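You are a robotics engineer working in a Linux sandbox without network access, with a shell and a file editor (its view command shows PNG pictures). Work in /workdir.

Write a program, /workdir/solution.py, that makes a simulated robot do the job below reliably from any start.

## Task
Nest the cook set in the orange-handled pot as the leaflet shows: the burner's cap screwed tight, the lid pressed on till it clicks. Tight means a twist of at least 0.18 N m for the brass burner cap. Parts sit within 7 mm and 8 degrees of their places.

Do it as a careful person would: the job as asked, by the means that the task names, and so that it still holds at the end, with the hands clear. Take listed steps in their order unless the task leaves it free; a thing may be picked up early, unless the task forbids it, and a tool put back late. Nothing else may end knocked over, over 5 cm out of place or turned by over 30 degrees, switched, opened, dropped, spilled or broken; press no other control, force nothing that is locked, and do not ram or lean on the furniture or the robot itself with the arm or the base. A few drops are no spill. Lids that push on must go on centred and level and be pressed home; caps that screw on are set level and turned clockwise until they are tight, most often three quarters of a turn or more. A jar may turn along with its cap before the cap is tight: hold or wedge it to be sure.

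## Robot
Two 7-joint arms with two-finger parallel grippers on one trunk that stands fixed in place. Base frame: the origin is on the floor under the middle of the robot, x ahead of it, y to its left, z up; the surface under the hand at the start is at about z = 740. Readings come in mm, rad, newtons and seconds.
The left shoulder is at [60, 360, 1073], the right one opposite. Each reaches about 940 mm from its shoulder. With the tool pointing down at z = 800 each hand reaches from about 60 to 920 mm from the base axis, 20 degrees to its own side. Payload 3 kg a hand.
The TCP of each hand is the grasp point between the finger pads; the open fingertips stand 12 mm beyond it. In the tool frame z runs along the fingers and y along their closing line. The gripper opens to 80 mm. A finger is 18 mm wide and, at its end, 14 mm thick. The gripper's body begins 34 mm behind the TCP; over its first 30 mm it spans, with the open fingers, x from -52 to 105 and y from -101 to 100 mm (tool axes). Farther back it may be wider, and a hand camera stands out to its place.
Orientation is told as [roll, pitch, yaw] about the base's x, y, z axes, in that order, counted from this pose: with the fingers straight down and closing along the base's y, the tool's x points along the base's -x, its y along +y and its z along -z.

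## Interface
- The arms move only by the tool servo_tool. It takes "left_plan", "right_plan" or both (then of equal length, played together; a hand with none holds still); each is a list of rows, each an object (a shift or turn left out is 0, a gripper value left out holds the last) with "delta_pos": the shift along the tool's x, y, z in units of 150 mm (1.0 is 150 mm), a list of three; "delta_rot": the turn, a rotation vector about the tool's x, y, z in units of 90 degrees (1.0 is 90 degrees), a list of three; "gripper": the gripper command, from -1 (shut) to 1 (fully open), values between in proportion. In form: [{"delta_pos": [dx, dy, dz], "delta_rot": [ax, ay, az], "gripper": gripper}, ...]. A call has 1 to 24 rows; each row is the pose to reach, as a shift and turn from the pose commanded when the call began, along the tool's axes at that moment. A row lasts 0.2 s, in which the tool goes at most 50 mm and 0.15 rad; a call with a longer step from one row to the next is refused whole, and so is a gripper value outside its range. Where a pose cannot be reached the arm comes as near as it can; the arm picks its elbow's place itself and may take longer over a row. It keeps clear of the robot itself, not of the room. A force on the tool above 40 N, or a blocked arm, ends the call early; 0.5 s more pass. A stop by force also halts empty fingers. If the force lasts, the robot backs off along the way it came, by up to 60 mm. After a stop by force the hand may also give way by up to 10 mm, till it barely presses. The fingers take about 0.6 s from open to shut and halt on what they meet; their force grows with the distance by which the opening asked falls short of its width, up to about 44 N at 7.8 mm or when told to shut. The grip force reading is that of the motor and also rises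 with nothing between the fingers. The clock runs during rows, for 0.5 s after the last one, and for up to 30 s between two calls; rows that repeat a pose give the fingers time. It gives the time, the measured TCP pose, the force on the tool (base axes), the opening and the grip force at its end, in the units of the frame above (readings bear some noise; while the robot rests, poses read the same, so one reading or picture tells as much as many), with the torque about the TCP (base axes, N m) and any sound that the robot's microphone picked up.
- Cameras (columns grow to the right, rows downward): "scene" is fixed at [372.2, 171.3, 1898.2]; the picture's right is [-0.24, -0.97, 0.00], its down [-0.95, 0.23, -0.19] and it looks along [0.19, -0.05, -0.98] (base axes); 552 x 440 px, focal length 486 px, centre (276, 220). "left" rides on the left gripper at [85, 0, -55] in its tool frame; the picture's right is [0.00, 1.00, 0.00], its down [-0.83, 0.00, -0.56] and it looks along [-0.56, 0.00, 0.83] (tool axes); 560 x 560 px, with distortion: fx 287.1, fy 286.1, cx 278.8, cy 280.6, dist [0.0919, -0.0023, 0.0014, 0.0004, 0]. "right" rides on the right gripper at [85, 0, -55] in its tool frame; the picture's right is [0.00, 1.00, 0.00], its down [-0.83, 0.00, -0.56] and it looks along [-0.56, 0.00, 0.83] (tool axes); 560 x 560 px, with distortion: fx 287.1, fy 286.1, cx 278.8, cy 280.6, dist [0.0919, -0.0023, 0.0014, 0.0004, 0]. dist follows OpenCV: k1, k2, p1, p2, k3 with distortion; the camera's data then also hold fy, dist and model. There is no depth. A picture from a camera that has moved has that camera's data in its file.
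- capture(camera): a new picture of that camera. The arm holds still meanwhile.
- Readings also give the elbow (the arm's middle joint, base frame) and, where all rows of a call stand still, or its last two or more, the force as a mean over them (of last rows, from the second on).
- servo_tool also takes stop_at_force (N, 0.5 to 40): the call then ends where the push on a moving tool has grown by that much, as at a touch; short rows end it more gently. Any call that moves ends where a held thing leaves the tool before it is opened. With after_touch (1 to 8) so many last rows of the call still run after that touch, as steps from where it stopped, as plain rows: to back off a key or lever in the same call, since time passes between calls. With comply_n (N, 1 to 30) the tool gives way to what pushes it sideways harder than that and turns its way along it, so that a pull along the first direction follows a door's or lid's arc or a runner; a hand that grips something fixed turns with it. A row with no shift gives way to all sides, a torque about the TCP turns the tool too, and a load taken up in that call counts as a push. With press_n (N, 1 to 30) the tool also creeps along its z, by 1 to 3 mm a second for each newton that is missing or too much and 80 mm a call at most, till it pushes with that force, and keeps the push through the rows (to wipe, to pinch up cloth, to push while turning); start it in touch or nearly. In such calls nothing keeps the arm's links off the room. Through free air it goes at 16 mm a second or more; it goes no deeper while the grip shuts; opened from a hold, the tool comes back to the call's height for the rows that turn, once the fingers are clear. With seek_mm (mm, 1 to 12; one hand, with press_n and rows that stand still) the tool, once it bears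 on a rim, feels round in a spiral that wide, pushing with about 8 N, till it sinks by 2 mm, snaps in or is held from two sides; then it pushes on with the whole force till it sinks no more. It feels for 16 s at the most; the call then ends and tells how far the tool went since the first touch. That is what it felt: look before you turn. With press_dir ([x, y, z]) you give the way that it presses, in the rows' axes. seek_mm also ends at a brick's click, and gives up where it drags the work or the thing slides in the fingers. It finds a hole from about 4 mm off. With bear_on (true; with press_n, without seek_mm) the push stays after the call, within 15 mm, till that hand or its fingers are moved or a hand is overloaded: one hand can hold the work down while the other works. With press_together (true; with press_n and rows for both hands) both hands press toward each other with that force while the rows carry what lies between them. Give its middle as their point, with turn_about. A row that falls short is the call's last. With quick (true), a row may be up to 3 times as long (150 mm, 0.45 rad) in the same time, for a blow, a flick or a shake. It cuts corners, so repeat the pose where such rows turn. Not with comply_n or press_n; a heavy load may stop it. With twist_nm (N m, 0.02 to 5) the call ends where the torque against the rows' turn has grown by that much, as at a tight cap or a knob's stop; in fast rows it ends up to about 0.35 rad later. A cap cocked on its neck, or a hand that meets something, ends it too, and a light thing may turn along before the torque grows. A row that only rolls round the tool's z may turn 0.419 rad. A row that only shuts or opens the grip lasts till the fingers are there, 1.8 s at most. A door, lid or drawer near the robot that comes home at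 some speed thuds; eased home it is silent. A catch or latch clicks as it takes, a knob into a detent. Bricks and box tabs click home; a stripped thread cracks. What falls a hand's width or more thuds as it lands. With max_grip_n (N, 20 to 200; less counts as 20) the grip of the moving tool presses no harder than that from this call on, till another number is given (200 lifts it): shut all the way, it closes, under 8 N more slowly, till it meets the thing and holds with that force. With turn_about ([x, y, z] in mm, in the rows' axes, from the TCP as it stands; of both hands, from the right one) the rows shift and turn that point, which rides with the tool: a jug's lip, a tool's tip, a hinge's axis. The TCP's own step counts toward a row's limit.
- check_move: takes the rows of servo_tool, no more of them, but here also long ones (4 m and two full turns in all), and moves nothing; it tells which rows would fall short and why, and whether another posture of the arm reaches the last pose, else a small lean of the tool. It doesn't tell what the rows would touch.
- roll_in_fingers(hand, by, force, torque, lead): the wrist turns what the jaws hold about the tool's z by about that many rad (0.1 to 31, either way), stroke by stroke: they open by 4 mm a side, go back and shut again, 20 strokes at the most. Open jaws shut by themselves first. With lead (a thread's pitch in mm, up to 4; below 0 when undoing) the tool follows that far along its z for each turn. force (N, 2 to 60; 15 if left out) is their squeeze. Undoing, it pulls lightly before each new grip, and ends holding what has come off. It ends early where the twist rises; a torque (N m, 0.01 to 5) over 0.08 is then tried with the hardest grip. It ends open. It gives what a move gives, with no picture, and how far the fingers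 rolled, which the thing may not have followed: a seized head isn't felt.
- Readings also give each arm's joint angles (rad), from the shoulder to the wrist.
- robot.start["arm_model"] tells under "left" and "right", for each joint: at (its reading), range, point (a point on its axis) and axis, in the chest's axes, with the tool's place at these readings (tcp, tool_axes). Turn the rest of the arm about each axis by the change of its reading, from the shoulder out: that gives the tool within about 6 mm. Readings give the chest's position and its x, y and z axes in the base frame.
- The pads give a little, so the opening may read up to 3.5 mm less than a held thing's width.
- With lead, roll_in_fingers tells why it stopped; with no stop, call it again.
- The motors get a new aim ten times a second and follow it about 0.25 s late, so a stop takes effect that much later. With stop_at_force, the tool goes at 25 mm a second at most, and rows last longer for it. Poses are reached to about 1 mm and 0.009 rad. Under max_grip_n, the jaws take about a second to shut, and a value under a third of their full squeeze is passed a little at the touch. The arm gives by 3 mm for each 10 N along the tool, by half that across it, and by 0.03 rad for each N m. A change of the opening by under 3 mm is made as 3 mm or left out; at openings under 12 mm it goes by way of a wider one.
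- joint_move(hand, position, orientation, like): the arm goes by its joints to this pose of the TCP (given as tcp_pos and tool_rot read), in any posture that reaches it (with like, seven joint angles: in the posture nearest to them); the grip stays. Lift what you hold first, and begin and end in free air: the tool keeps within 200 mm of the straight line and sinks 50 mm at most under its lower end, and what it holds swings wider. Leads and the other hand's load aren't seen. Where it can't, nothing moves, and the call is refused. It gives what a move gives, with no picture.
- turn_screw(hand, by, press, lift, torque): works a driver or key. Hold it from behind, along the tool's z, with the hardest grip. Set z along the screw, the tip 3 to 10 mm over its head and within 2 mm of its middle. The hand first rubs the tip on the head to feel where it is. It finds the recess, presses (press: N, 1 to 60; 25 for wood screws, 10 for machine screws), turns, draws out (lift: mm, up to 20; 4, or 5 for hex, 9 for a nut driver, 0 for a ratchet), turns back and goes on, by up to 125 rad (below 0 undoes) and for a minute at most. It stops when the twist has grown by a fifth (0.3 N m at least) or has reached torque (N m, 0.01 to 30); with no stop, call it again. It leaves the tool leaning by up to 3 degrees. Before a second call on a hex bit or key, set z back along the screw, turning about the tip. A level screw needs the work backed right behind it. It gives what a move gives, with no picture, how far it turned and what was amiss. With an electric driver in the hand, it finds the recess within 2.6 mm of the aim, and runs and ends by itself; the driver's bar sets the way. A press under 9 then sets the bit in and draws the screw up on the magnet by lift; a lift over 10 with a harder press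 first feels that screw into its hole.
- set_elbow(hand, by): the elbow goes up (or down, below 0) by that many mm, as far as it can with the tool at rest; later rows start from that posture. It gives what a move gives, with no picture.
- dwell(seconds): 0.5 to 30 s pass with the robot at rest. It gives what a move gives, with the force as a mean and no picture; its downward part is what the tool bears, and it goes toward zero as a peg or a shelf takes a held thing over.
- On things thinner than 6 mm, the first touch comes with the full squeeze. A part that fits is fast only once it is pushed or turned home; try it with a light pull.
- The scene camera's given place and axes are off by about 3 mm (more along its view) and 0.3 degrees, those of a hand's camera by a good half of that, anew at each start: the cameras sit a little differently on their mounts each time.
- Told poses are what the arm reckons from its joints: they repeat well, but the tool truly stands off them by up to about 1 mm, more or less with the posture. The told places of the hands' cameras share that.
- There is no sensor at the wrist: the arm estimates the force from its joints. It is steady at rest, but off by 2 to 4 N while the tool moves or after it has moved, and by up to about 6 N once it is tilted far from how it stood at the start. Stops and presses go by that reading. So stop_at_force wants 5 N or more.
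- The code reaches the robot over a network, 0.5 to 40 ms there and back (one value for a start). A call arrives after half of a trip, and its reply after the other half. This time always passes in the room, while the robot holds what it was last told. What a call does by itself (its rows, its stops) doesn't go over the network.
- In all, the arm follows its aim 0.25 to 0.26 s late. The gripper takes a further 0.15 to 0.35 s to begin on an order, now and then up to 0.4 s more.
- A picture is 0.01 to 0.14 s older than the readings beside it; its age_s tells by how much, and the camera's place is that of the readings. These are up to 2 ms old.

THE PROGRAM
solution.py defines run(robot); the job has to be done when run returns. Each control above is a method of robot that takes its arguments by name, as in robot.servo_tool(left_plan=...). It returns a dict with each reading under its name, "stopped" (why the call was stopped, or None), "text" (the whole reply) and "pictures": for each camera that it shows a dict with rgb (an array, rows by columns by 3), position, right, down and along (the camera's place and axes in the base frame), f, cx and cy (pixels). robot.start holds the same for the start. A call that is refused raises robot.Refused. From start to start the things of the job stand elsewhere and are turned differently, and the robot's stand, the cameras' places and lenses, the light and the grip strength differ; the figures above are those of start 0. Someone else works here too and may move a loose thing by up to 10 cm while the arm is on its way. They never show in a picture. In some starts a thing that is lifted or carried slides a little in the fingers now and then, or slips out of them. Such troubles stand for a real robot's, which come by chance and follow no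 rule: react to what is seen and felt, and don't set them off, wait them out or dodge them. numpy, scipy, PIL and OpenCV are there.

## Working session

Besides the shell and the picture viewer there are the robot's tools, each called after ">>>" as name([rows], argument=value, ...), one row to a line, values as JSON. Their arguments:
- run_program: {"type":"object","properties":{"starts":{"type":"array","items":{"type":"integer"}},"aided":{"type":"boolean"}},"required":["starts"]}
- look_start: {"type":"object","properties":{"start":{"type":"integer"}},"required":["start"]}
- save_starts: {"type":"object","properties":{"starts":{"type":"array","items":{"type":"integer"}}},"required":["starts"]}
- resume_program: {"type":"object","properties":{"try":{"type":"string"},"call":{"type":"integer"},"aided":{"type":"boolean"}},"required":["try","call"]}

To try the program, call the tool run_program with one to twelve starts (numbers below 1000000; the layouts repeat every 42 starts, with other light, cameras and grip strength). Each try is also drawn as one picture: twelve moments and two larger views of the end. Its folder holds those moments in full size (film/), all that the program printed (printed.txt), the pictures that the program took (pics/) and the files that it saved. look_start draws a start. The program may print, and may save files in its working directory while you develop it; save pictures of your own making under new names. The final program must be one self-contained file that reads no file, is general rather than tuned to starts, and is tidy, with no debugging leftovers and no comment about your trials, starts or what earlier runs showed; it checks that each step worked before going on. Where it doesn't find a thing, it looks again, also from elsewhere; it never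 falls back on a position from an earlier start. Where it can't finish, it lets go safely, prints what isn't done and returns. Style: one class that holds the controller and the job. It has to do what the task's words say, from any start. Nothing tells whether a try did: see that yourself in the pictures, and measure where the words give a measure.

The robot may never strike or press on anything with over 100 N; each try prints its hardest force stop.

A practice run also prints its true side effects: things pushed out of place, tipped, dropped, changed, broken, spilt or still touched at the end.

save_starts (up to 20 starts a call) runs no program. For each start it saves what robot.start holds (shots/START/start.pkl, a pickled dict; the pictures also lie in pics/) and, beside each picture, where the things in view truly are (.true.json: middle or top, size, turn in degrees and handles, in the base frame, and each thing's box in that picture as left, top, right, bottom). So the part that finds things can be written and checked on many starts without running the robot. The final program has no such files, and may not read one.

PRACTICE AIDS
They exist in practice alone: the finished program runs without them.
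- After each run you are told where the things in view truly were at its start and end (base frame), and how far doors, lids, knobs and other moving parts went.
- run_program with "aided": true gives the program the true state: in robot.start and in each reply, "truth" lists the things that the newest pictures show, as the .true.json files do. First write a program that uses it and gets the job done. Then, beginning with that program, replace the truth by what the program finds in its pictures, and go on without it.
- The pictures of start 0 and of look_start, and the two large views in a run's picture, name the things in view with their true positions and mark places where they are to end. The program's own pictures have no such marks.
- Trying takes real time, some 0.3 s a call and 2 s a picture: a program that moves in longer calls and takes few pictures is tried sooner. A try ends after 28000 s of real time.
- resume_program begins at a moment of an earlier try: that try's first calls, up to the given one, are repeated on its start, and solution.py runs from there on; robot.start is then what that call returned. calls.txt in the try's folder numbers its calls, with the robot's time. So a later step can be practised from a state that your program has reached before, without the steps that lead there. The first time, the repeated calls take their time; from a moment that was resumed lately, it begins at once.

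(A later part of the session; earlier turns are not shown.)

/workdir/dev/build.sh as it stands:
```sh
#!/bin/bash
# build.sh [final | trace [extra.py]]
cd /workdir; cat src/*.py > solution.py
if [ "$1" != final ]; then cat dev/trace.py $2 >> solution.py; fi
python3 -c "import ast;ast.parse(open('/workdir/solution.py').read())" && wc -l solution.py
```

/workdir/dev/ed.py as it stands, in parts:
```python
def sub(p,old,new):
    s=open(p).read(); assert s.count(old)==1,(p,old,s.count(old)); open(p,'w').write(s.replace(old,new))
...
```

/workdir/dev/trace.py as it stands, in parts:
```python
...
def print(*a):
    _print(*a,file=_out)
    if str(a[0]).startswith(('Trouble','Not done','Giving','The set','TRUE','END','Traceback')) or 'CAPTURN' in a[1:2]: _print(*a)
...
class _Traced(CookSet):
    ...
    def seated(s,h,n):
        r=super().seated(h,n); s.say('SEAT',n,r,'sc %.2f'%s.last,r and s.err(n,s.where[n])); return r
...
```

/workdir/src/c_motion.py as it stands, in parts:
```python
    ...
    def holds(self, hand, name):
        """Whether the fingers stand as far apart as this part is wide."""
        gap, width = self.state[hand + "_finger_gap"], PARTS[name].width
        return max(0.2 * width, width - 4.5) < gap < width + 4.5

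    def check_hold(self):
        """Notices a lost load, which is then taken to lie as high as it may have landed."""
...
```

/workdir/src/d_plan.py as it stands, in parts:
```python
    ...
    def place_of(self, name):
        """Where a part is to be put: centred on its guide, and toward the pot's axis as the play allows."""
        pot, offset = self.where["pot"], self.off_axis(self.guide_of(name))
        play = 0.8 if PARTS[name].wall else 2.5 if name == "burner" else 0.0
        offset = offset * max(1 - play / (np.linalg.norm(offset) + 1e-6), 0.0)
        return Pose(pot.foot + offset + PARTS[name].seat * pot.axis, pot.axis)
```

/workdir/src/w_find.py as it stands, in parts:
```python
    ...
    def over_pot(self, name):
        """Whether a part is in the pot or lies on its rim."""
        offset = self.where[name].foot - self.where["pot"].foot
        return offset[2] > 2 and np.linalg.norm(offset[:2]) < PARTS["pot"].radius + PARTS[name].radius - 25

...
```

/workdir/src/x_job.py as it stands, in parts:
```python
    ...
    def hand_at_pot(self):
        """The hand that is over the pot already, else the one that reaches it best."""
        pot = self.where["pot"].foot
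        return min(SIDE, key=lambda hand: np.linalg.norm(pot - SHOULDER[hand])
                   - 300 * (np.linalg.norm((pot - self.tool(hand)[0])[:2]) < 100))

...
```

```bash
cd /workdir; cat src/w_find.py
```

```text
    # ------------------------------------------------------------ finding things

    def look(self, hand):
        picture = self.robot.capture(camera=hand)["pictures"][hand]
        return self.prepare(picture, hand, *self.tool(hand), self.state[hand + "_finger_gap"])

    def settle(self, views, name, pose):
        """Where a part stands flat on the board or the table, its fit with that known."""
        margin = self.board_margin(pose.foot)
        height = BOARD_Z if margin > -8 else TABLE_Z
        flat = margin > 8 or margin < -PARTS[name].radius - 5
        if abs(pose.foot[2] - height) > 10 or tilt_of(pose) > (0.2 if flat else 0.07):
            return pose
        top = pose.foot + pose.axis * PARTS[name].height
        return self.refine(views, name, [Pose(np.append(top[:2], height), UP)], settled=True)[0]

    def note(self, name, pose):
        """Keeps a part's pose; what is in the pot goes along with it."""
        if name == "pot" and "pot" in self.where:
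            before = self.where["pot"]
            spin = turn(lean_of(pose.axis)) @ turn(-lean_of(before.axis))
            for other in self.nested[1:]:
                self.where[other] = Pose(pose.foot + spin @ (self.where[other].foot - before.foot), pose.axis)
        self.where[name] = pose

    def over_pot(self, name):
        """Whether a part is in the pot or lies on its rim."""
        offset = self.where[name].foot - self.where["pot"].foot
        return offset[2] > 2 and np.linalg.norm(offset[:2]) < PARTS["pot"].radius + PARTS[name].radius - 25

    def find_fallen(self, name):
        """Looks from close by for a part that has left the hand; tells whether it is found."""
        centre = self.where[name].foot
        hand = min(SIDE, key=lambda hand: np.linalg.norm(centre - SHOULDER[hand]))
        outward = (centre - SHOULDER[hand]) * [1, 1, 0]
        above = np.append((centre - unit(outward) * max(np.linalg.norm(outward) - 700, 0))[:2], BOARD_Z + 225)
        views = []
        for yaw in self.mid_yaw(hand, above) + np.array([-1.9, 0.0, 1.9]):
            self.travel(hand, above, attitude(yaw))
            views.append(self.look(hand))
        pose, score = self.search_heap(views, name, centre)
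        if score > SEEN + 0.1:
            self.note(name, self.settle(views, name, pose))
        return score > SEEN + 0.1

    def survey(self):
        """Finds the board, the pot and every loose part, from new places while any is missing."""
        missing = [name for name in PARTS if name not in self.nested[1:]]
        if self.under_way in missing and self.find_fallen(self.under_way):
            if self.under_way != "pot" and self.over_pot(self.under_way):
                return
            missing.remove(self.under_way)
        for height, far, wide, yaw in ((1090, 670, 400, 0.0), (1010, 730, 480, 0.4), (1150, 600, 300, -0.4)):
            views = []
            for hand, side in SIDE.items():
                for x, y in ((far - 170, wide), (far, wide), (far, 110), (far - 170, 110)):
                    self.travel(hand, np.array([x, y * side, height]), attitude(yaw * side, (0.0, 0.2, 0.0)))
                    views.append(self.look(hand))
            self.board = self.board or self.find_board(views)
            for name in list(missing) if self.board else []:
                pose, score = self.search(views, name, (660, 0), (360, 660))
                if score > SEEN:
                    self.note(name, self.settle(views, name, pose))
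                    missing.remove(name)
            if not missing:
                return
        raise RuntimeError("nowhere to be seen: " + ", ".join(missing))

    def locate(self, views, name):
        """Finds a loose part or the pot anew near its last pose; gives how far it was off."""
        before = self.where[name]
        pose, score = self.refine(views, name, [before], span=10.0)
        if score < SEEN + 0.15:
            pose, score = max((pose, score), self.search(views, name, before.foot[:2], (170, 170)),
                              key=lambda found: found[1])
        if score < SEEN:
            raise RuntimeError(f"the {name} is not where it was")
        self.note(name, self.settle(views, name, pose))
        return np.linalg.norm(self.where[name].foot - before.foot)

    def look_at_pot(self, hand, yaw=None):
        """Takes a view from above the pot."""
        axes = attitude(self.yaw_and_lean(hand, *self.tool(hand))[0] if yaw is None else yaw)
        self.opening[hand] = WIDE
        self.travel(hand, self.where["pot"].foot + 170 * UP - 15 * axes[:, 0], axes)
        return self.look(hand)

    def look_into_pot(self, hand, yaw=None):
        """Takes a view from above the pot and finds the pot in it."""
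        for _ in range(3):
            view = self.look_at_pot(hand, yaw)
            if self.locate([view], "pot") < 20:
                return view
        raise RuntimeError("the pot does not stay put")

    def calibrate(self, hand):
        """Finds how the hand's camera truly sits on its mount, by seeing the pot from all sides."""
        middle = self.mid_yaw(hand, self.where["pot"].foot)
        views = [self.look_into_pot(hand, middle + 1.7 * SIDE[hand])]
        for yaw, height in ((0.2, 260), (0.0, 150), (-1.6, 170)):
            self.travel(hand, self.where["pot"].foot + height * UP, attitude(middle + yaw * SIDE[hand]))
            views.append(self.look(hand))
        pot = self.refine(views, "pot", [self.where["pot"]], settled=True)[0]
        pot = self.fit(views, "pot", pot, settled=True, calibrate=hand, reaches=(9, 7, 5, 4, 3, 2, 1.5, 1.5))[0]
        if min(self.score([view], "pot", pot) for view in views) < SEEN:
            self.mount[hand] = np.zeros(6)
            raise RuntimeError("the views of the pot do not agree")
        self.note("pot", pot)

    def see_load(self, view):
        """Finds how the held part sits in the fingers; gives its pose, or None if that is not clear."""
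        hand, name, grip = self.held
        position, axes = view["tool"]
        pose, score = self.refine([view], name, [Pose(position + axes @ grip.foot, axes @ grip.axis)], span=5.0)
        if score < SEEN + 0.2:
            slid = [Pose(position + axes @ swing @ grip.foot - sink * UP, axes @ swing @ grip.axis)
                    for swing in (turn((0, angle, 0)) for angle in np.linspace(-0.36, 0.36, 7)) for sink in (0, 3, 6, 9)]
            pose, score = max((pose, score + 0.03), self.refine([view], name, slid, span=9.0),
                              key=lambda found: found[1])
        if score < SEEN:
            return None
        self.held = hand, name, self.in_tool(pose, position, axes)
        return pose

    def confirm(self, view, names, blockers=()):
        """Finds the pot, or parts nested in it, close to where they were."""
        for name in names:
            pose, score = self.refine([view], name, [self.where[name]], blockers, settled=True, span=6.0)
            if score < STILL_THERE:
                raise RuntimeError(f"the {name} is not where it was")
            self.note(name, pose)

    def seated(self, hand, name):
        """Looks whether a part lies level in its place."""
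        view = self.look_at_pot(hand) if name == "lid" else self.look_into_pot(hand)
        pose, score = self.refine([view], name, [self.place_of(name)], settled=True, span=10.0)
        free = self.fit([view], name, pose)[0]
        rise = (free.foot - pose.foot + PARTS[name].height * (free.axis - pose.axis)) @ pose.axis
        if score < SEEN or abs(rise) > 5 or free.axis @ pose.axis < np.cos(0.12):
            return False
        self.where[name] = pose
        return True
```

```bash
cd /workdir; cat src/x_job.py src/z_run.py
```

```text
    # ------------------------------------------------------------------ handling

    def grasp(self, hand, name, position, axes, clearance):
        """Comes down the last stretch and shuts the fingers; tells whether they hold the part."""
        part = PARTS[name]
        self.opening[hand] = min(part.width + clearance, WIDE)
        self.move(hand, position - (part.bite + 14) * axes[:, 2], axes, 15.0)
        if self.feel(hand, position, axes, 3.0) and np.linalg.norm(self.tool(hand)[0] - position) > 3:
            return False
        self.fingers(hand, 0.0)
        if self.holds(hand, name):
            return True
        self.loosen(hand)
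        return False

    def loosen(self, hand):
        self.fingers(hand, np.clip(self.state[hand + "_finger_gap"] + 6.5, 13.0, WIDE))

    def pick(self, name):
        """Takes a part and lifts it; tells whether it can go straight to its place."""
        avoid = []
        for _ in range(5):
            (hand, *grip), direct, _ = self.plan_grip(name, avoid)
            position, axes = self.grip_pose(name, self.where[name], *grip)
            self.opening[hand] = WIDE
            self.travel(hand, position - 110 * axes[:, 2], axes)
            views = [self.look(hand)]
            if self.locate(views, name) > 20:
                continue
            position, axes = self.grip_pose(name, self.where[name], *grip)
            self.move(hand, position - 60 * axes[:, 2], axes)
            views.append(self.look(hand))
            if self.score(views[1:], name, self.where[name]) < 0.2:
                self.locate(views[1:], name)
                continue
            self.locate(views, name)
            position, axes = self.grip_pose(name, self.where[name], *grip)
            if self.grasp(hand, name, position, axes, 9.0 if self.over_pot(name) else 22.0):
                self.held = hand, name, self.in_tool(self.where.pop(name), *self.tool(hand))
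                self.under_way = name
                self.rise(hand)
                return direct
            avoid.append(position + 30 * axes[:, 0])
            self.back_off(hand, 50.0)
        raise RuntimeError(f"the {name} could not be gripped")

    def release(self, pose):
        """Lets go of the held part, which is then about at this pose, and draws the hand back."""
        hand, name, _ = self.held
        self.held, self.where[name] = None, pose
        self.loosen(hand)
        self.back_off(hand, 40.0)

    def set_down(self):
        """Puts the held part on the nearest good spot outside the pot."""
        hand, name, _ = self.held
        self.rise(hand)
        self.see_load(self.look(hand))
        position, axes = self.tool(hand)
        spot, yaw = self.plan_spot(position + axes @ self.held[2].foot)
        position, axes = self.carry_pose(self.held[2], spot, yaw)
        self.travel(hand, position, axes)
        if self.feel(hand, position + 15 * UP, axes, 5.0):
            raise RuntimeError(f"something is in the way of the {name}")
        self.feel(hand, position - 8 * UP, axes)
        self.release(spot)
        self.under_way = None

    def aim(self, name):
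        """Carries the held part near its place and checks both in one picture; gives the tool's pose there."""
        hand, target = self.held[0], self.place_of(name)
        yaw = self.plan_carry(hand, name, self.held[2], target, PARTS)[1]
        self.travel(hand, *self.peek_pose(name, target, self.carry_pose(self.held[2], target, yaw)[1]))
        view = self.look(hand)
        load = self.see_load(view)
        if load is None:
            raise RuntimeError(f"the {name} sits badly in the fingers")
        self.confirm(view, dict.fromkeys(["pot", self.guide_of(name)]), [(name, load)])
        return self.carry_pose(self.held[2], self.place_of(name), yaw)

    def lower_vessel(self, hand, name, position, axes):
        """Lowers a vessel till the outer finger is just over the rims round it."""
        pot = self.where["pot"]
        rim = max(PARTS[other].seat + PARTS[other].height for other in self.nested
                  if PARTS[other].wall and PARTS[other].radius < PARTS[name].radius + 24)
        tips = (position + TIP * axes[:, 2] - pot.foot) @ pot.axis - 10 * abs(axes[:, 0] @ pot.axis)
        position = position + pot.axis * max(rim + 1.5 - tips, 0.0)
        self.feel(hand, position, axes, 3.0)
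        if (self.tool(hand)[0] - position) @ pot.axis > 5:
            raise RuntimeError(f"the {name} caught on a rim")

    def lower_solid(self, hand, name, position, axes):
        """Lowers a part till it bears on its seat, feeling round for the seat if it stops short."""
        axis, slack = self.where["pot"].axis, 3.0 if name in ("cap", "lid") else 5.0
        if not self.feel(hand, position + 16 * axis, axes, 5.0):
            self.feel(hand, position - 7 * axis, axes, 1.5)
        if slack < (self.tool(hand)[0] - position) @ axis < 14:
            self.play(hand, [self.tool(hand)] * 4, press_n=8.0, seek_mm=3.0)
        if (self.tool(hand)[0] - position) @ axis > slack:
            raise RuntimeError(f"the {name} did not go down onto its seat")

    def press_lid(self, hand):
        """Presses the lid till it is heard to snap home, feeling round for the pot's mouth if it does not."""
        self.heard.clear()
        for force in (15.0, 23.0, 28.0, 33.0):
            if force > 25:
                self.press(hand, 0.0)
                self.play(hand, [self.tool(hand)] * 4, press_n=15.0, seek_mm=5.0)
            self.press(hand, force)
            clicked = any("snap" in sound or "click" in sound for sound in self.heard)
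            if clicked and force > 20:
                self.undone.remove("press the lid home")
                break
        self.press(hand, 0.0)
        if not clicked:
            raise RuntimeError("the lid did not click")

    def put_in(self, name):
        hand = self.held[0]
        position, axes = self.aim(name)
        self.travel(hand, position, axes)
        if PARTS[name].wall:
            self.lower_vessel(hand, name, position, axes)
        else:
            self.lower_solid(hand, name, position, axes)
        if name == "lid":
            self.press_lid(hand)
        self.release(self.place_of(name))

    def yaw_along(self, hand, way):
        """The handiest yaw over the pot at which the fingers close at right angles to this direction."""
        middle = self.mid_yaw(hand, self.where["pot"].foot)
        return middle + wrap(2 * (np.arctan2(way[1], way[0]) - middle)) / 2

    def nudge(self, hand, name):
        """Pushes a nested vessel back to the pot's axis, with the shut fingers inside its rim."""
        part, pose, offset = PARTS[name], self.where[name], self.off_axis(name)
        way = -unit(offset)
        axes = attitude(self.yaw_along(hand, np.cross(UP, way)), lean_of(pose.axis))
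        depth = min([6.0] + [part.height - 2.0 - PARTS[other].height - (self.where[other].foot - pose.foot) @ pose.axis
                             for other in self.nested[self.nested.index(name) + 1:]])
        touch = np.sqrt((part.radius - part.wall) ** 2 - 9 ** 2) - 14
        contact = pose.foot + (part.height - depth + TIP) * pose.axis + touch * way
        self.opening[hand] = 0.0
        self.travel(hand, contact - 3.5 * way, axes)
        self.move(hand, contact - 3.5 * way + 20 * pose.axis, axes)
        if not self.feel(hand, contact - 3.5 * way, axes, 4.0):
            self.feel(hand, contact - offset, axes, 1.5)
            self.move(hand, contact - offset - 2 * way + 10 * pose.axis, axes)
        self.rise(hand)

    def grasp_in_pot(self, hand, name, yaw):
        position, axes = self.grip_pose(name, self.where[name], yaw, 1, 0.0)
        if np.linalg.norm(self.tool(hand)[0] - position) > 45:
            self.travel(hand, position, axes)
        if not self.grasp(hand, name, position, axes, 5.5):
            raise RuntimeError(f"the fingers did not get round the {name}")

    def slide(self, hand, name):
        """Moves the burner back to the pot's axis, holding it by its topmost part."""
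        offset = self.off_axis(name)
        self.grasp_in_pot(hand, name, self.yaw_along(hand, offset - self.off_axis("orange bowl")))
        position, axes = self.tool(hand)
        self.move(hand, position - offset - 1.5 * axes[:, 2], axes, 1.5)
        self.move(hand, position - offset, axes)
        self.loosen(hand)
        self.back_off(hand, 30.0)

    def twist(self, hand, angle, lead):
        """Turns the cap clockwise, following its thread; gives how far the hand sank."""
        position, axes = self.tool(hand)
        self.play(hand, [(position + axes[:, 2] * lead * by / (2 * np.pi), axes @ turn(UP * by))
                         for by in np.linspace(0, angle, int(angle / 0.145) + 2)[1:]])
        return (self.tool(hand)[0] - position) @ axes[:, 2]

    def resists(self, hand):
        """Turns the cap a little from rest; tells whether that took the twist of a tight one."""
        position, axes = self.tool(hand)
        path = [(position, axes @ turn(UP * 0.07 * max(k, 0))) for k in range(-2, 7)]
        return "torque" in str(self.play(hand, path, twist_nm=TIGHT))

    def screw_stroke(self, hand, force):
        """Takes a fresh hold of the cap with the wrist wound back, and presses so that the burner stays."""
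        pot = self.where["pot"]
        height = PARTS["cap"].seat - min(self.sunk, THREAD * PITCH / (2 * np.pi))
        self.where["cap"] = Pose(pot.foot + self.off_axis("cap") + height * pot.axis, pot.axis)
        self.grasp_in_pot(hand, "cap", self.mid_yaw(hand, pot.foot) + 2.55)
        self.press(hand, force)

    def end_stroke(self, hand):
        """Eases off and lets go of the cap, which is then where the fingers were."""
        self.press(hand, 0.0)
        (position, axes), cap = self.tool(hand), self.where["cap"]
        self.where["cap"] = Pose(position + ((cap.foot - position) @ cap.axis) * cap.axis, cap.axis)
        self.loosen(hand)
        self.back_off(hand, 22.0)

    # ------------------------------------------------------------------- the job

    def hand_at_pot(self):
        """The hand that is over the pot already, else the one that reaches it best."""
        pot = self.where["pot"].foot
        return min(SIDE, key=lambda hand: np.linalg.norm(pot - SHOULDER[hand])
                   - 300 * (np.linalg.norm((pot - self.tool(hand)[0])[:2]) < 100))

    def ready_pot(self):
        """Sees to it that the pot stands flat and firm, in reach of both arms."""
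        for attempt in range(3):
            self.look_into_pot(self.hand_at_pot())
            pot = self.where["pot"]
            reach = max(np.linalg.norm((pot.foot - shoulder)[:2]) for shoulder in SHOULDER.values())
            firm = tilt_of(pot) < 0.01 and not -80 < self.board_margin(pot.foot) < 17
            if firm and reach < 785 and (attempt or self.hindrance(pot) < 1.2):
                return
            self.pick("pot")
            self.set_down()
        raise RuntimeError("the pot does not stand firm")

    def nest(self, name):
        """Brings a part to its place, unless it has come to lie there already."""
        if name == "lid":
            there = "press the lid home" not in self.undone
        else:
            there = self.over_pot(name) and self.seated(self.hand_at_pot(), name)
        if not there:
            for _ in range(2):
                if self.pick(name):
                    break
                self.set_down()
            else:
                raise RuntimeError(f"the {name} cannot be brought into reach")
            self.put_in(name)
            if not self.seated(self.hand_at_pot(), name):
                raise RuntimeError(f"the {name} does not sit in its place")
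        self.nested.append(name)

    def true_up(self):
        """Measures what shows of the nest, and centres what has drifted while it can still be reached."""
        hand = self.hand_at_pot()
        shown = [name for name in self.nested[1:] if PARTS[name].wall]
        shown += [name for name in self.nested if not PARTS[name].wall][-1:]
        for attempt in range(6):
            self.confirm(self.look_into_pot(hand), shown)
            strays = [name for name in shown if np.linalg.norm(self.off_axis(name)) > (
                3.5 if PARTS[name].radius > 60 else 7.0 if "windshield" in shown else 2.3)]
            if not strays or attempt == 5:
                return
            if PARTS[strays[0]].wall:
                self.nudge(hand, strays[0])
            else:
                self.slide(hand, strays[0])

    def run_cap_down(self):
        """Turns the cap under a light push till it has sunk along its thread and sinks no more."""
        hand, down = self.hand_at_pot(), False
        self.confirm(self.look_into_pot(hand), ["cap"])
        while not down and self.turned < 2.5 * THREAD:
            self.screw_stroke(hand, 9.0)
            for angle in (1.7, 1.7, 1.7):
                sink = self.twist(hand, angle, PITCH)
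                self.sunk, self.turned = self.sunk + sink, self.turned + angle
                down = self.turned > THREAD and self.sunk > 3.5 and sink < 0.3
                if down:
                    break
            self.end_stroke(hand)
        if not down:
            raise RuntimeError("the cap does not run down its thread")

    def tighten_cap(self):
        """Twists the cap home, pressing hard so that the burner holds, and tests that it is tight."""
        hand = self.hand_at_pot()
        for _ in range(4):
            self.true_up()
            self.screw_stroke(hand, 20.0)
            self.twist(hand, 0.7, 0.0)
            tight = any(self.resists(hand) for _ in range(4))
            self.end_stroke(hand)
            if tight:
                self.undone.remove("tighten the cap")
                return

    def persist(self, step, *arguments):
        """Does a step, putting things in order and looking round anew after each mishap."""
        for attempt in range(5):
            try:
                if attempt:
                    self.let_go()
                    self.survey()
                return step(*arguments)
            except (RuntimeError, self.robot.Refused) as error:
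                trouble = error
                print("Trouble:", trouble)
        raise RuntimeError(trouble)

    def let_go(self):
        """Puts down what is held, and lifts both hands clear."""
        if self.held:
            self.set_down()
        for hand in SIDE:
            self.rise(hand)
            self.opening[hand] = WIDE

    def withdraw(self):
        self.let_go()
        for hand in SIDE:
            self.park(hand)

    def fill(self):
        """Nests the parts that are still out, in the order of the leaflet."""
        for name in list(PARTS)[len(self.nested):]:
            self.persist(self.nest, name)
            if name == "cap":
                self.persist(self.run_cap_down)
                self.persist(self.tighten_cap)
            if name != "lid":
                self.persist(self.true_up)

    def work(self):
        try:
            self.survey()
            self.persist(self.ready_pot)
            for hand in SIDE:
                self.persist(self.calibrate, hand)
            self.fill()
        except (RuntimeError, self.robot.Refused) as trouble:
            print("Giving up:", trouble)
        for _ in range(3):
            try:
                self.withdraw()
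                break
            except (RuntimeError, self.robot.Refused) as trouble:
                print("Trouble:", trouble)
        undone = self.undone + [f"nest the {name}" for name in PARTS if name not in self.nested]
        undone += [f"centre the {name}" for name in self.nested if name in self.where
                   and np.linalg.norm(self.off_axis(name)) > 7]
        print("Not done: " + ", ".join(undone) if undone else "The set is nested, the cap tight and the lid home.")

def run(robot):
    CookSet(robot).work()
```

View /workdir/v/a.png

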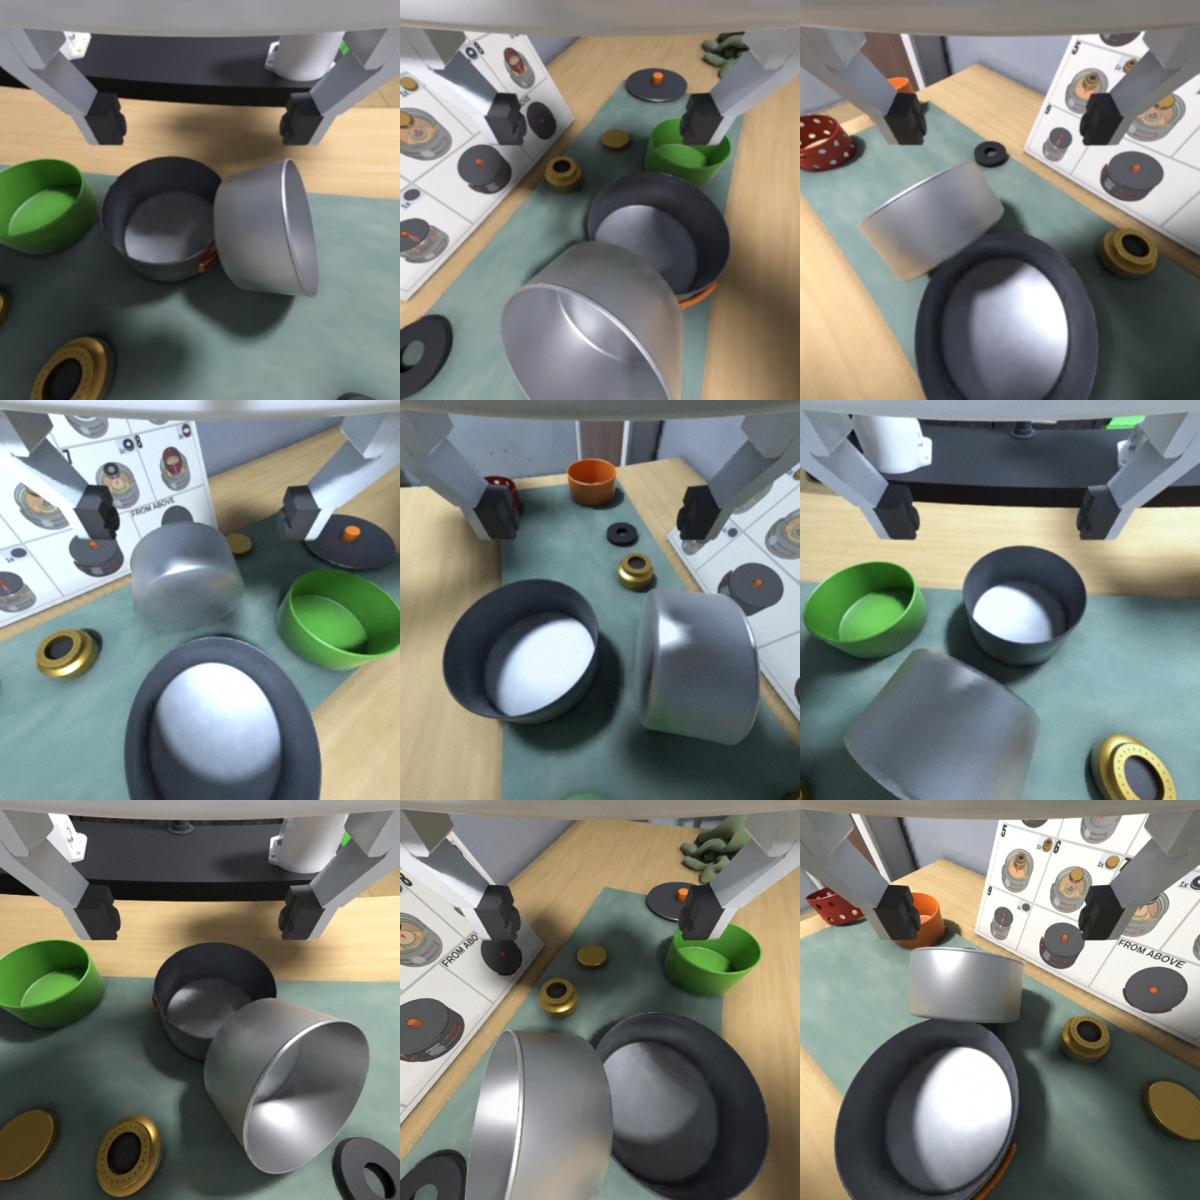

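```bash
cd /workdir; cat dev/trace.py; cat dev/t21.py; cat dev/off.py; cat dev/ed.py; cat dev/res.py; ls runs | tail -12; nproc
```

```text
# ---- dev tracing
import json as _json, time as _time, traceback as _tb
_out=open('trace.txt','w',buffering=1); _print=print
def print(*a):
    _print(*a,file=_out)
    if str(a[0]).startswith(('Trouble','Not done','Giving','The set','TRUE','END','Traceback')) or 'CAPTURN' in a[1:2]: _print(*a)
np.set_printoptions(precision=1, suppress=True, linewidth=200)
_N={'orange-handled pot':'pot','bright inner pot':'inner pot','green camp bowl':'green bowl','orange camp bowl':'orange bowl','brass spirit burner':'burner','black simmer ring':'ring','red windshield':'windshield','brass burner cap':'cap','cook set lid':'lid'}
class _Robot:
    def __init__(s,r): s.r=r; s.start=r.start; s.Refused=r.Refused; s.n=0; s.truth={}; s.yaw={}; s.pics=0
    def __getattr__(s,k):
        f=getattr(s.r,k)
        def g(**a):
            s.n+=1; r=f(**a)
            for x in r.get('truth') or []:
                if x['name'] in _N:
                    c=np.array(x['centre'],float)
                    if x['name'].startswith('orange-h'): y=np.radians(x['yaw']); c[:2]+=3.5*np.array([-np.sin(y),np.cos(y)])
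                    s.truth[_N[x['name']]]=(c,x['tilt']); s.yaw[_N[x['name']]]=x['yaw']
            if k=='servo_tool' and ((r['stopped'] and 'as much as was asked' not in r['stopped'] and 'amount asked' not in r['stopped']) or r.get('heard') or 'seek_mm' in a): print('   [%d] stop:'%s.n,(r['stopped'] or '')[:140],'| heard',r.get('heard'), 'SEEK' if 'seek_mm' in a else '')
            return r
        return g
def _f(p): return '%s t%.1f'%(p.foot,np.degrees(np.arccos(min(1,abs(p.axis[2])))))
class _Traced(CookSet):
    log=[]
    def say(s,*a): print('[%d %.0fs]'%(s.robot.n,s.state['clock']),*a)
    def err(s,n,p):
        if n not in s.robot.truth: return ''
        c,t=s.robot.truth[n]; return 'err %s T%d'%(p.foot+p.axis*PARTS[n].height/2-c,t)
    def look(s,h):
        v=super().look(h); s.robot.pics+=1
        s.log.append(dict(hand=h,call=s.robot.n,p=v['tool'][0].tolist(),R=v['tool'][1].tolist(),gap=s.state[h+'_finger_gap'],mount=s.mount[h].tolist(),mounts={k:m.tolist() for k,m in s.mount.items()},wood={k:np.array(m).tolist() for k,m in s.wood.items()},held=s.held and [s.held[1],s.held[2].foot.tolist(),s.held[2].axis.tolist()],where={n:[p.foot.tolist(),p.axis.tolist()] for n,p in s.where.items()},nested=list(s.nested),board=s.board and [s.board[0].tolist(),s.board[1].tolist()],truth={n:[c.tolist(),t] for n,(c,t) in s.robot.truth.items()}))
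        return v
    def refine(s,*a,**k):
        r=super().refine(*a,**k); s.last=r[1]; return r
    def find_fallen(s,n):
        r=super().find_fallen(n); s.say('FALLEN',n,r,_f(s.where[n]),s.err(n,s.where[n])); return r
    def search_heap(s,*a):
        r=super().search_heap(*a); s.say(' heap',_f(r[0]),'%.2f'%r[1]); return r
    def survey(s):
        super().survey(); s.say('survey',{n:_f(p) for n,p in s.where.items() if n not in s.nested[1:]})
    def locate(s,v,n):
        r=super().locate(v,n)
        if n!='pot' or r>1.5: s.say(' locate',n,_f(s.where[n]),'off %.1f sc %.2f'%(r,s.last),s.err(n,s.where[n]))
        return r
    def calibrate(s,h):
        super().calibrate(h); s.say('calib',h,s.mount[h][:3],np.degrees(s.mount[h][3:])*10,_f(s.where['pot']),s.err('pot',s.where['pot']))
    def plan_grip(s,n,a=(),ignore=()):
        r=super().plan_grip(n,a,ignore)
        if ignore: return r
        s.say('GRIP',n,r[0][0],'yaw %.2f side %d slant %.2f'%r[0][1:],r[1],'%.1f'%r[2]); return r
    def plan_spot(s,o):
        r=super().plan_spot(o); s.say(' spot',r[0].foot,'from',o); return r
    def rel(s):
        T=s.robot.truth
        if 'pot' not in T: return ''
        P=T['pot'][0]
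        return 'TRUE '+' '.join('%s(%.0f,%.0f%s)'%(n[:3],*(T[n][0]-P)[:2],'' if T[n][1]<2 else ' t%d'%T[n][1]) for n in list(PARTS)[1:] if n in T and np.linalg.norm((T[n][0]-P)[:2])<50)
    def see_load(s,v):
        b=s.held[2]; p=super().see_load(v); s.say(' load',s.held[1],'was',_f(b),'now',_f(s.held[2]),'sc %.2f gap %.1f'%(s.last,s.state[s.held[0]+'_finger_gap']),p and s.err(s.held[1],p)); return p
    def confirm(s,v,ns,b=()):
        o=[]
        for n in ns:
            super().confirm(v,[n],b); o.append('%s(%.1f,%.1f|%.2f)'%(n[:3],*s.off_axis(n)[:2],s.last))
        s.say(' nest',*o,'' if b else s.rel())
    def aim(s,n):
        r=super().aim(n); s.aimed=r[0]; return r
    def release(s,p):
        h=s.held[0]; s.say(' release over aim',s.tool(h)[0]-getattr(s,'aimed',0),'F',np.array(s.state[h+'_force']),'gap',s.state[h+'_finger_gap'],'grip',s.state[h+'_gripper_force']); super().release(p)
    def seated(s,h,n):
        r=super().seated(h,n); s.say('SEAT',n,r,'sc %.2f'%s.last,r and s.err(n,s.where[n])); return r
    def nudge(s,h,n):
        s.say(' NUDGE',n); super().nudge(h,n)
    def slide(s,h,n):
        s.say(' SLIDE',n); super().slide(h,n)
    def press(s,h,f):
        a=s.tool(h)[0]; super().press(h,f)
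        if f>21: s.say('  press',f,a,'->',s.tool(h)[0]-a,'F',np.array(s.state[h+'_force']))
    def twist(s,h,a,l):
        r=super().twist(h,a,l); s.sinks=getattr(s,'sinks',[])+['%.1f'%r]; return r
    def end_stroke(s,h):
        s.say('  stroke',getattr(s,'sinks',''),s.tool(h)[0],'F',np.array(s.state[h+'_force'])); s.sinks=[]; super().end_stroke(h)
    def resists(s,h):
        f=s.push(h); r=super().resists(h); s.sinks=getattr(s,'sinks',[])+['%s@%.0fN'%(r,f)]; return r
    def hindrance(s,p):
        r=super().hindrance(p)
        if r>0.3 and not s.held: s.say(' hindrance %.1f'%r)
        return r
    def run_cap_down(s):
        Y=s.robot.yaw
        if not s.turned: s.rel0=Y.get('cap',0)-Y.get('burner',0)
        super().run_cap_down()
    def true_up(s):
        super().true_up(); Y=s.robot.yaw
        if s.nested[-1]=='cap' and Y: s.say('CAPTURN',720+(s.rel0-Y['cap']+Y['burner'])%360)
_Base=_Traced
def _summary(j):
    P=j.robot.truth.get('pot')
    print(j.rel()); print('END calls',j.robot.n,'pics',j.robot.pics,'clock %.0f cpu %.0f'%(j.state['clock'],_time.process_time()))
def run(robot):
    j=_Traced(_Robot(robot))
    try: _work(j)
    except Exception: print(_tb.format_exc()[-1500:])
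    _json.dump(j.log,open('log.json','w')); _summary(j)
def _work(j): j.work()
import sys; sys.path.insert(0,'/workdir/dev')
from off import *
ims=[]
for s in (2,5,7):
    j,log=runlog('runs/027_start%d'%s)
    E=[e for e in log if abs(e['p'][2]-980)<3][:3]
    ims+=[cv2.resize(cv2.imread(e['file'])[::-1,::-1],(400,400),interpolation=cv2.INTER_AREA) for e in E]
sheet(ims,3)
import sys, glob, json, os, types, time
import numpy as np, cv2
sys.path.insert(0,'/workdir/dev')
import cam
np.set_printoptions(precision=2,suppress=True,linewidth=170)
def module(files=None):
    src=open('/workdir/src/a_head.py').read()
    if os.path.exists('/workdir/src/b_class.py'): src+=open('/workdir/src/b_class.py').read()
    else: src+='class CookSet:\n'
    for f in sorted(glob.glob('/workdir/src/[c-y]_*.py')): src+=open(f).read()
    m=types.ModuleType('m'); exec(compile(src,'src','exec'),m.__dict__); return m
M=module()
LONG={'inner':'inner pot','green':'green bowl','orange':'orange bowl','shield':'windshield'}
NAMES={'orange-handled pot':'pot','bright inner pot':'inner pot','green camp bowl':'green bowl','orange camp bowl':'orange bowl','brass spirit burner':'burner','black simmer ring':'ring','red windshield':'windshield','brass burner cap':'cap','cook set lid':'lid','cook set board':'board'}
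def blank(d=None):
    j=M.CookSet.__new__(M.CookSet); j.mount={'left':np.zeros(6),'right':np.zeros(6)}; j.where={}; j.board=None; j.nested=["pot"]
    if d: j.wood={h:j.wood_colour(cam.load(f'{d}/pics/000_{h}.png')) for h in ('left','right')}
    return j
def prep(j,f,hand,p=None,R=None,gap=80):
    c=cam.load(f)
    if R is None:
        A=np.array([[0,1,0],[-0.829,0,-0.559],[-0.559,0,0.829]]); U,_,V=np.linalg.svd(np.array([c['right'],c['down'],c['along']]).T@A); R=U@V; p=np.array(c['position'])-R@[85,0,-55]
    v=j.prepare(c,hand,np.array(p),np.array(R),gap); v['rgb']=c['rgb']; return v
def dataset(d,j):
    log=json.load(open(d+'/log.json')); fs=sorted(glob.glob(d+'/pics/*.png'))[3:]
    assert len(log)==len(fs)
    T={}
    for e,f in zip(log,fs):
        e['tag']=LONG.get(e['tag'],e['tag']); e['truth']={LONG.get(k,k):v for k,v in e['truth'].items()}
        e['file']=f; e['view']=prep(j,f,e['hand'],e['p'],e['R'],e['gap']); T.update(e['truth'])
    return log,T
def true_centre(name,t):
    c=np.array(t['centre'],float)
    if name=='pot':
        y=np.radians(t['yaw']); c[:2]+=3.5*np.array([-np.sin(y),np.cos(y)])
    return c
def centre(name,pose): return pose.foot+pose.axis*M.PARTS[name].height/2
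def tilt(pose): return np.degrees(np.arccos(min(1,pose.axis[2])))
def draw(j,view,name,pose,S=420,blockers=()):
    pts,px,n,w=j.outline(view,name,pose,72,blockers)
    A=px.reshape(-1,2).clip(0,560); m=(A.min(0)+A.max(0))/2; k=S/((A.max(0)-A.min(0)).max()*1.2)
    Mx=np.array([[-k,0,S/2+k*m[0]],[0,-k,S/2+k*m[1]]])
    im=cv2.warpAffine(view['rgb'][:,:,::-1].copy(),Mx,(S,S),flags=cv2.INTER_CUBIC).clip(0,255).astype(np.uint8).copy()
    for i in range(len(px)):
        for (x,y),ww in zip(px[i]@Mx[:,:2].T+Mx[:,2],w[i]):
            if ww>0: cv2.circle(im,(int(x*16),int(y*16)),13,[(255,0,255),(255,255,0),(0,0,255),(255,0,0),(0,255,0),(255,255,255)][i%6],-1,cv2.LINE_AA,4)
    return im
def sheet(ims,cols,f='/workdir/v/a.png'):
    ims=list(ims)
    while len(ims)%cols: ims.append(np.zeros_like(ims[0]))
    cv2.imwrite(f,np.vstack([np.hstack(ims[i:i+cols]) for i in range(0,len(ims),cols)]))
DIRS=sorted(glob.glob('/workdir/runs/017_start*'))
def runlog(d):
    j=blank(d); log=json.load(open(d+'/log.json')); fs=sorted(glob.glob(d+'/pics/*.png')); fs=fs[len(fs)-len(log):]
    for e,f in zip(log,fs): e['file']=f
    return j,log
def at(j,e):
    j.mount[e['hand']]=np.array(e['mount']); j.where={n:M.Pose(np.array(a),np.array(b)) for n,(a,b) in e['where'].items()}; j.nested=e['nested']
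    if e['board']: j.board=tuple(np.array(x) for x in e['board'])
    return prep(j,e['file'],e['hand'],e['p'],e['R'],e['gap'])
def sub(p,old,new):
    s=open(p).read(); assert s.count(old)==1,(p,old,s.count(old)); open(p,'w').write(s.replace(old,new))
def between(p,a,b,new):
    s=open(p).read(); i=s.index(a); k=s.index(b,i) if b else len(s); open(p,'w').write(s[:i]+new+s[k:])
A,B,C,D,V,W,X=['/workdir/src/'+n+'.py' for n in 'a_head b_class c_motion d_plan v_vision w_find x_job'.split()]
T='/workdir/dev/trace.py'
"""res.py RUN CALL body.py : build solution.py for resuming at a capture call with the logged state."""
import sys, json, subprocess
sys.path.insert(0,'/workdir/dev')
import off
d='/workdir/runs/'+sys.argv[1]; call=int(sys.argv[2])
log=json.load(open(d+'/log.json')); e=[x for x in log if x['call']<=call][-1]
wood=e.get('wood') or {h:w.tolist() for h,w in off.blank(d).wood.items()}
mount={h:([x['mount'] for x in log if x['hand']==h and x['call']<=call+200] or [[0]*6])[-1] for h in ('left','right')}
if 'mounts' in e: mount=e['mounts']
st=dict(e=e,wood=wood,mount=mount,call=call)
src='''
_ST=%r
def run(robot):
    r=_Robot(robot); r.n=_ST['call']; e=_ST['e']
    keep=CookSet.wood_colour; CookSet.wood_colour=lambda s,p: np.zeros(2)
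    r.start=dict(robot.start,pictures={'left':None,'right':None})
    j=_Traced(r); CookSet.wood_colour=keep
    j.wood={h:np.array(w) for h,w in _ST['wood'].items()}; j.mount={h:np.array(w,float) for h,w in _ST['mount'].items()}
    j.where={n:Pose(np.array(a),np.array(b)) for n,(a,b) in e['where'].items()}; j.nested=list(e['nested'])
    j.board=e['board'] and tuple(np.array(x) for x in e['board'])
    r.truth={n:(np.array(c),t) for n,(c,t) in e['truth'].items()}
    if 'left_tcp_pos' not in j.state: j.state.update(robot.dwell(seconds=0.5))
    for h in SIDE: j.opening[h]=min(WIDE,j.state[h+'_finger_gap'])
    if e['held']: j.held=(e['hand'],e['held'][0],Pose(np.array(e['held'][1]),np.array(e['held'][2]))); j.opening[e['hand']]=0.0
    try: _body(j)
    except Exception: print(_tb.format_exc()[-1500:])
    _json.dump(j.log,open('log.json','w')); _summary(j)
def _truth(j,tag,cam='scene'):
    j.robot.capture(camera=cam); T=j.robot.truth; P=T['pot'][0]
    print(tag,' '.join('%%s(%%.0f,%%.0f,%%.0f|%%d)'%%(n[:3],*(T[n][0]-[P[0],P[1],0]),T[n][1]) for n in PARTS if n in T and np.linalg.norm((T[n][0]-P)[:2])<60),'yaw',[j.robot.yaw.get(n) for n in ('orange bowl','burner','cap')])
'''%st
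open('/workdir/dev/_extra.py','w').write(src+open(sys.argv[3]).read())
subprocess.run(['/workdir/dev/build.sh','trace','dev/_extra.py'])
024_start32
025_start32
026_start1
026_start15
026_start17
026_start26
026_start3
026_start6
027_start2
027_start4
027_start5
027_start7
2
```

```bash
cd /workdir; cp -r src dev/src_ctx4; python3 - <<'E'
import sys; sys.path.insert(0,'dev')
from ed import *
sub(X,"""            there = self.over_pot(name) and self.seated(self.hand_at_pot(), name)
""","""            near = np.linalg.norm(self.where[name].foot - self.place_of(name).foot) < 14
            there = near and self.seated(self.hand_at_pot(), name)
""")
sub(T,"    def find_fallen(s,n):\n","""    def check_hold(s):
        if s.held and not s.holds(*s.held[:2]):
            import inspect
            print('Trouble: SLIP',s.held[1],[f.function for f in inspect.stack()[1:6] if f.function not in ('persist','fill')],'call',s.robot.n)
        super().check_hold()
    def find_fallen(s,n):
""")
E
dev/build.sh trace
```

```text
1290 solution.py
```

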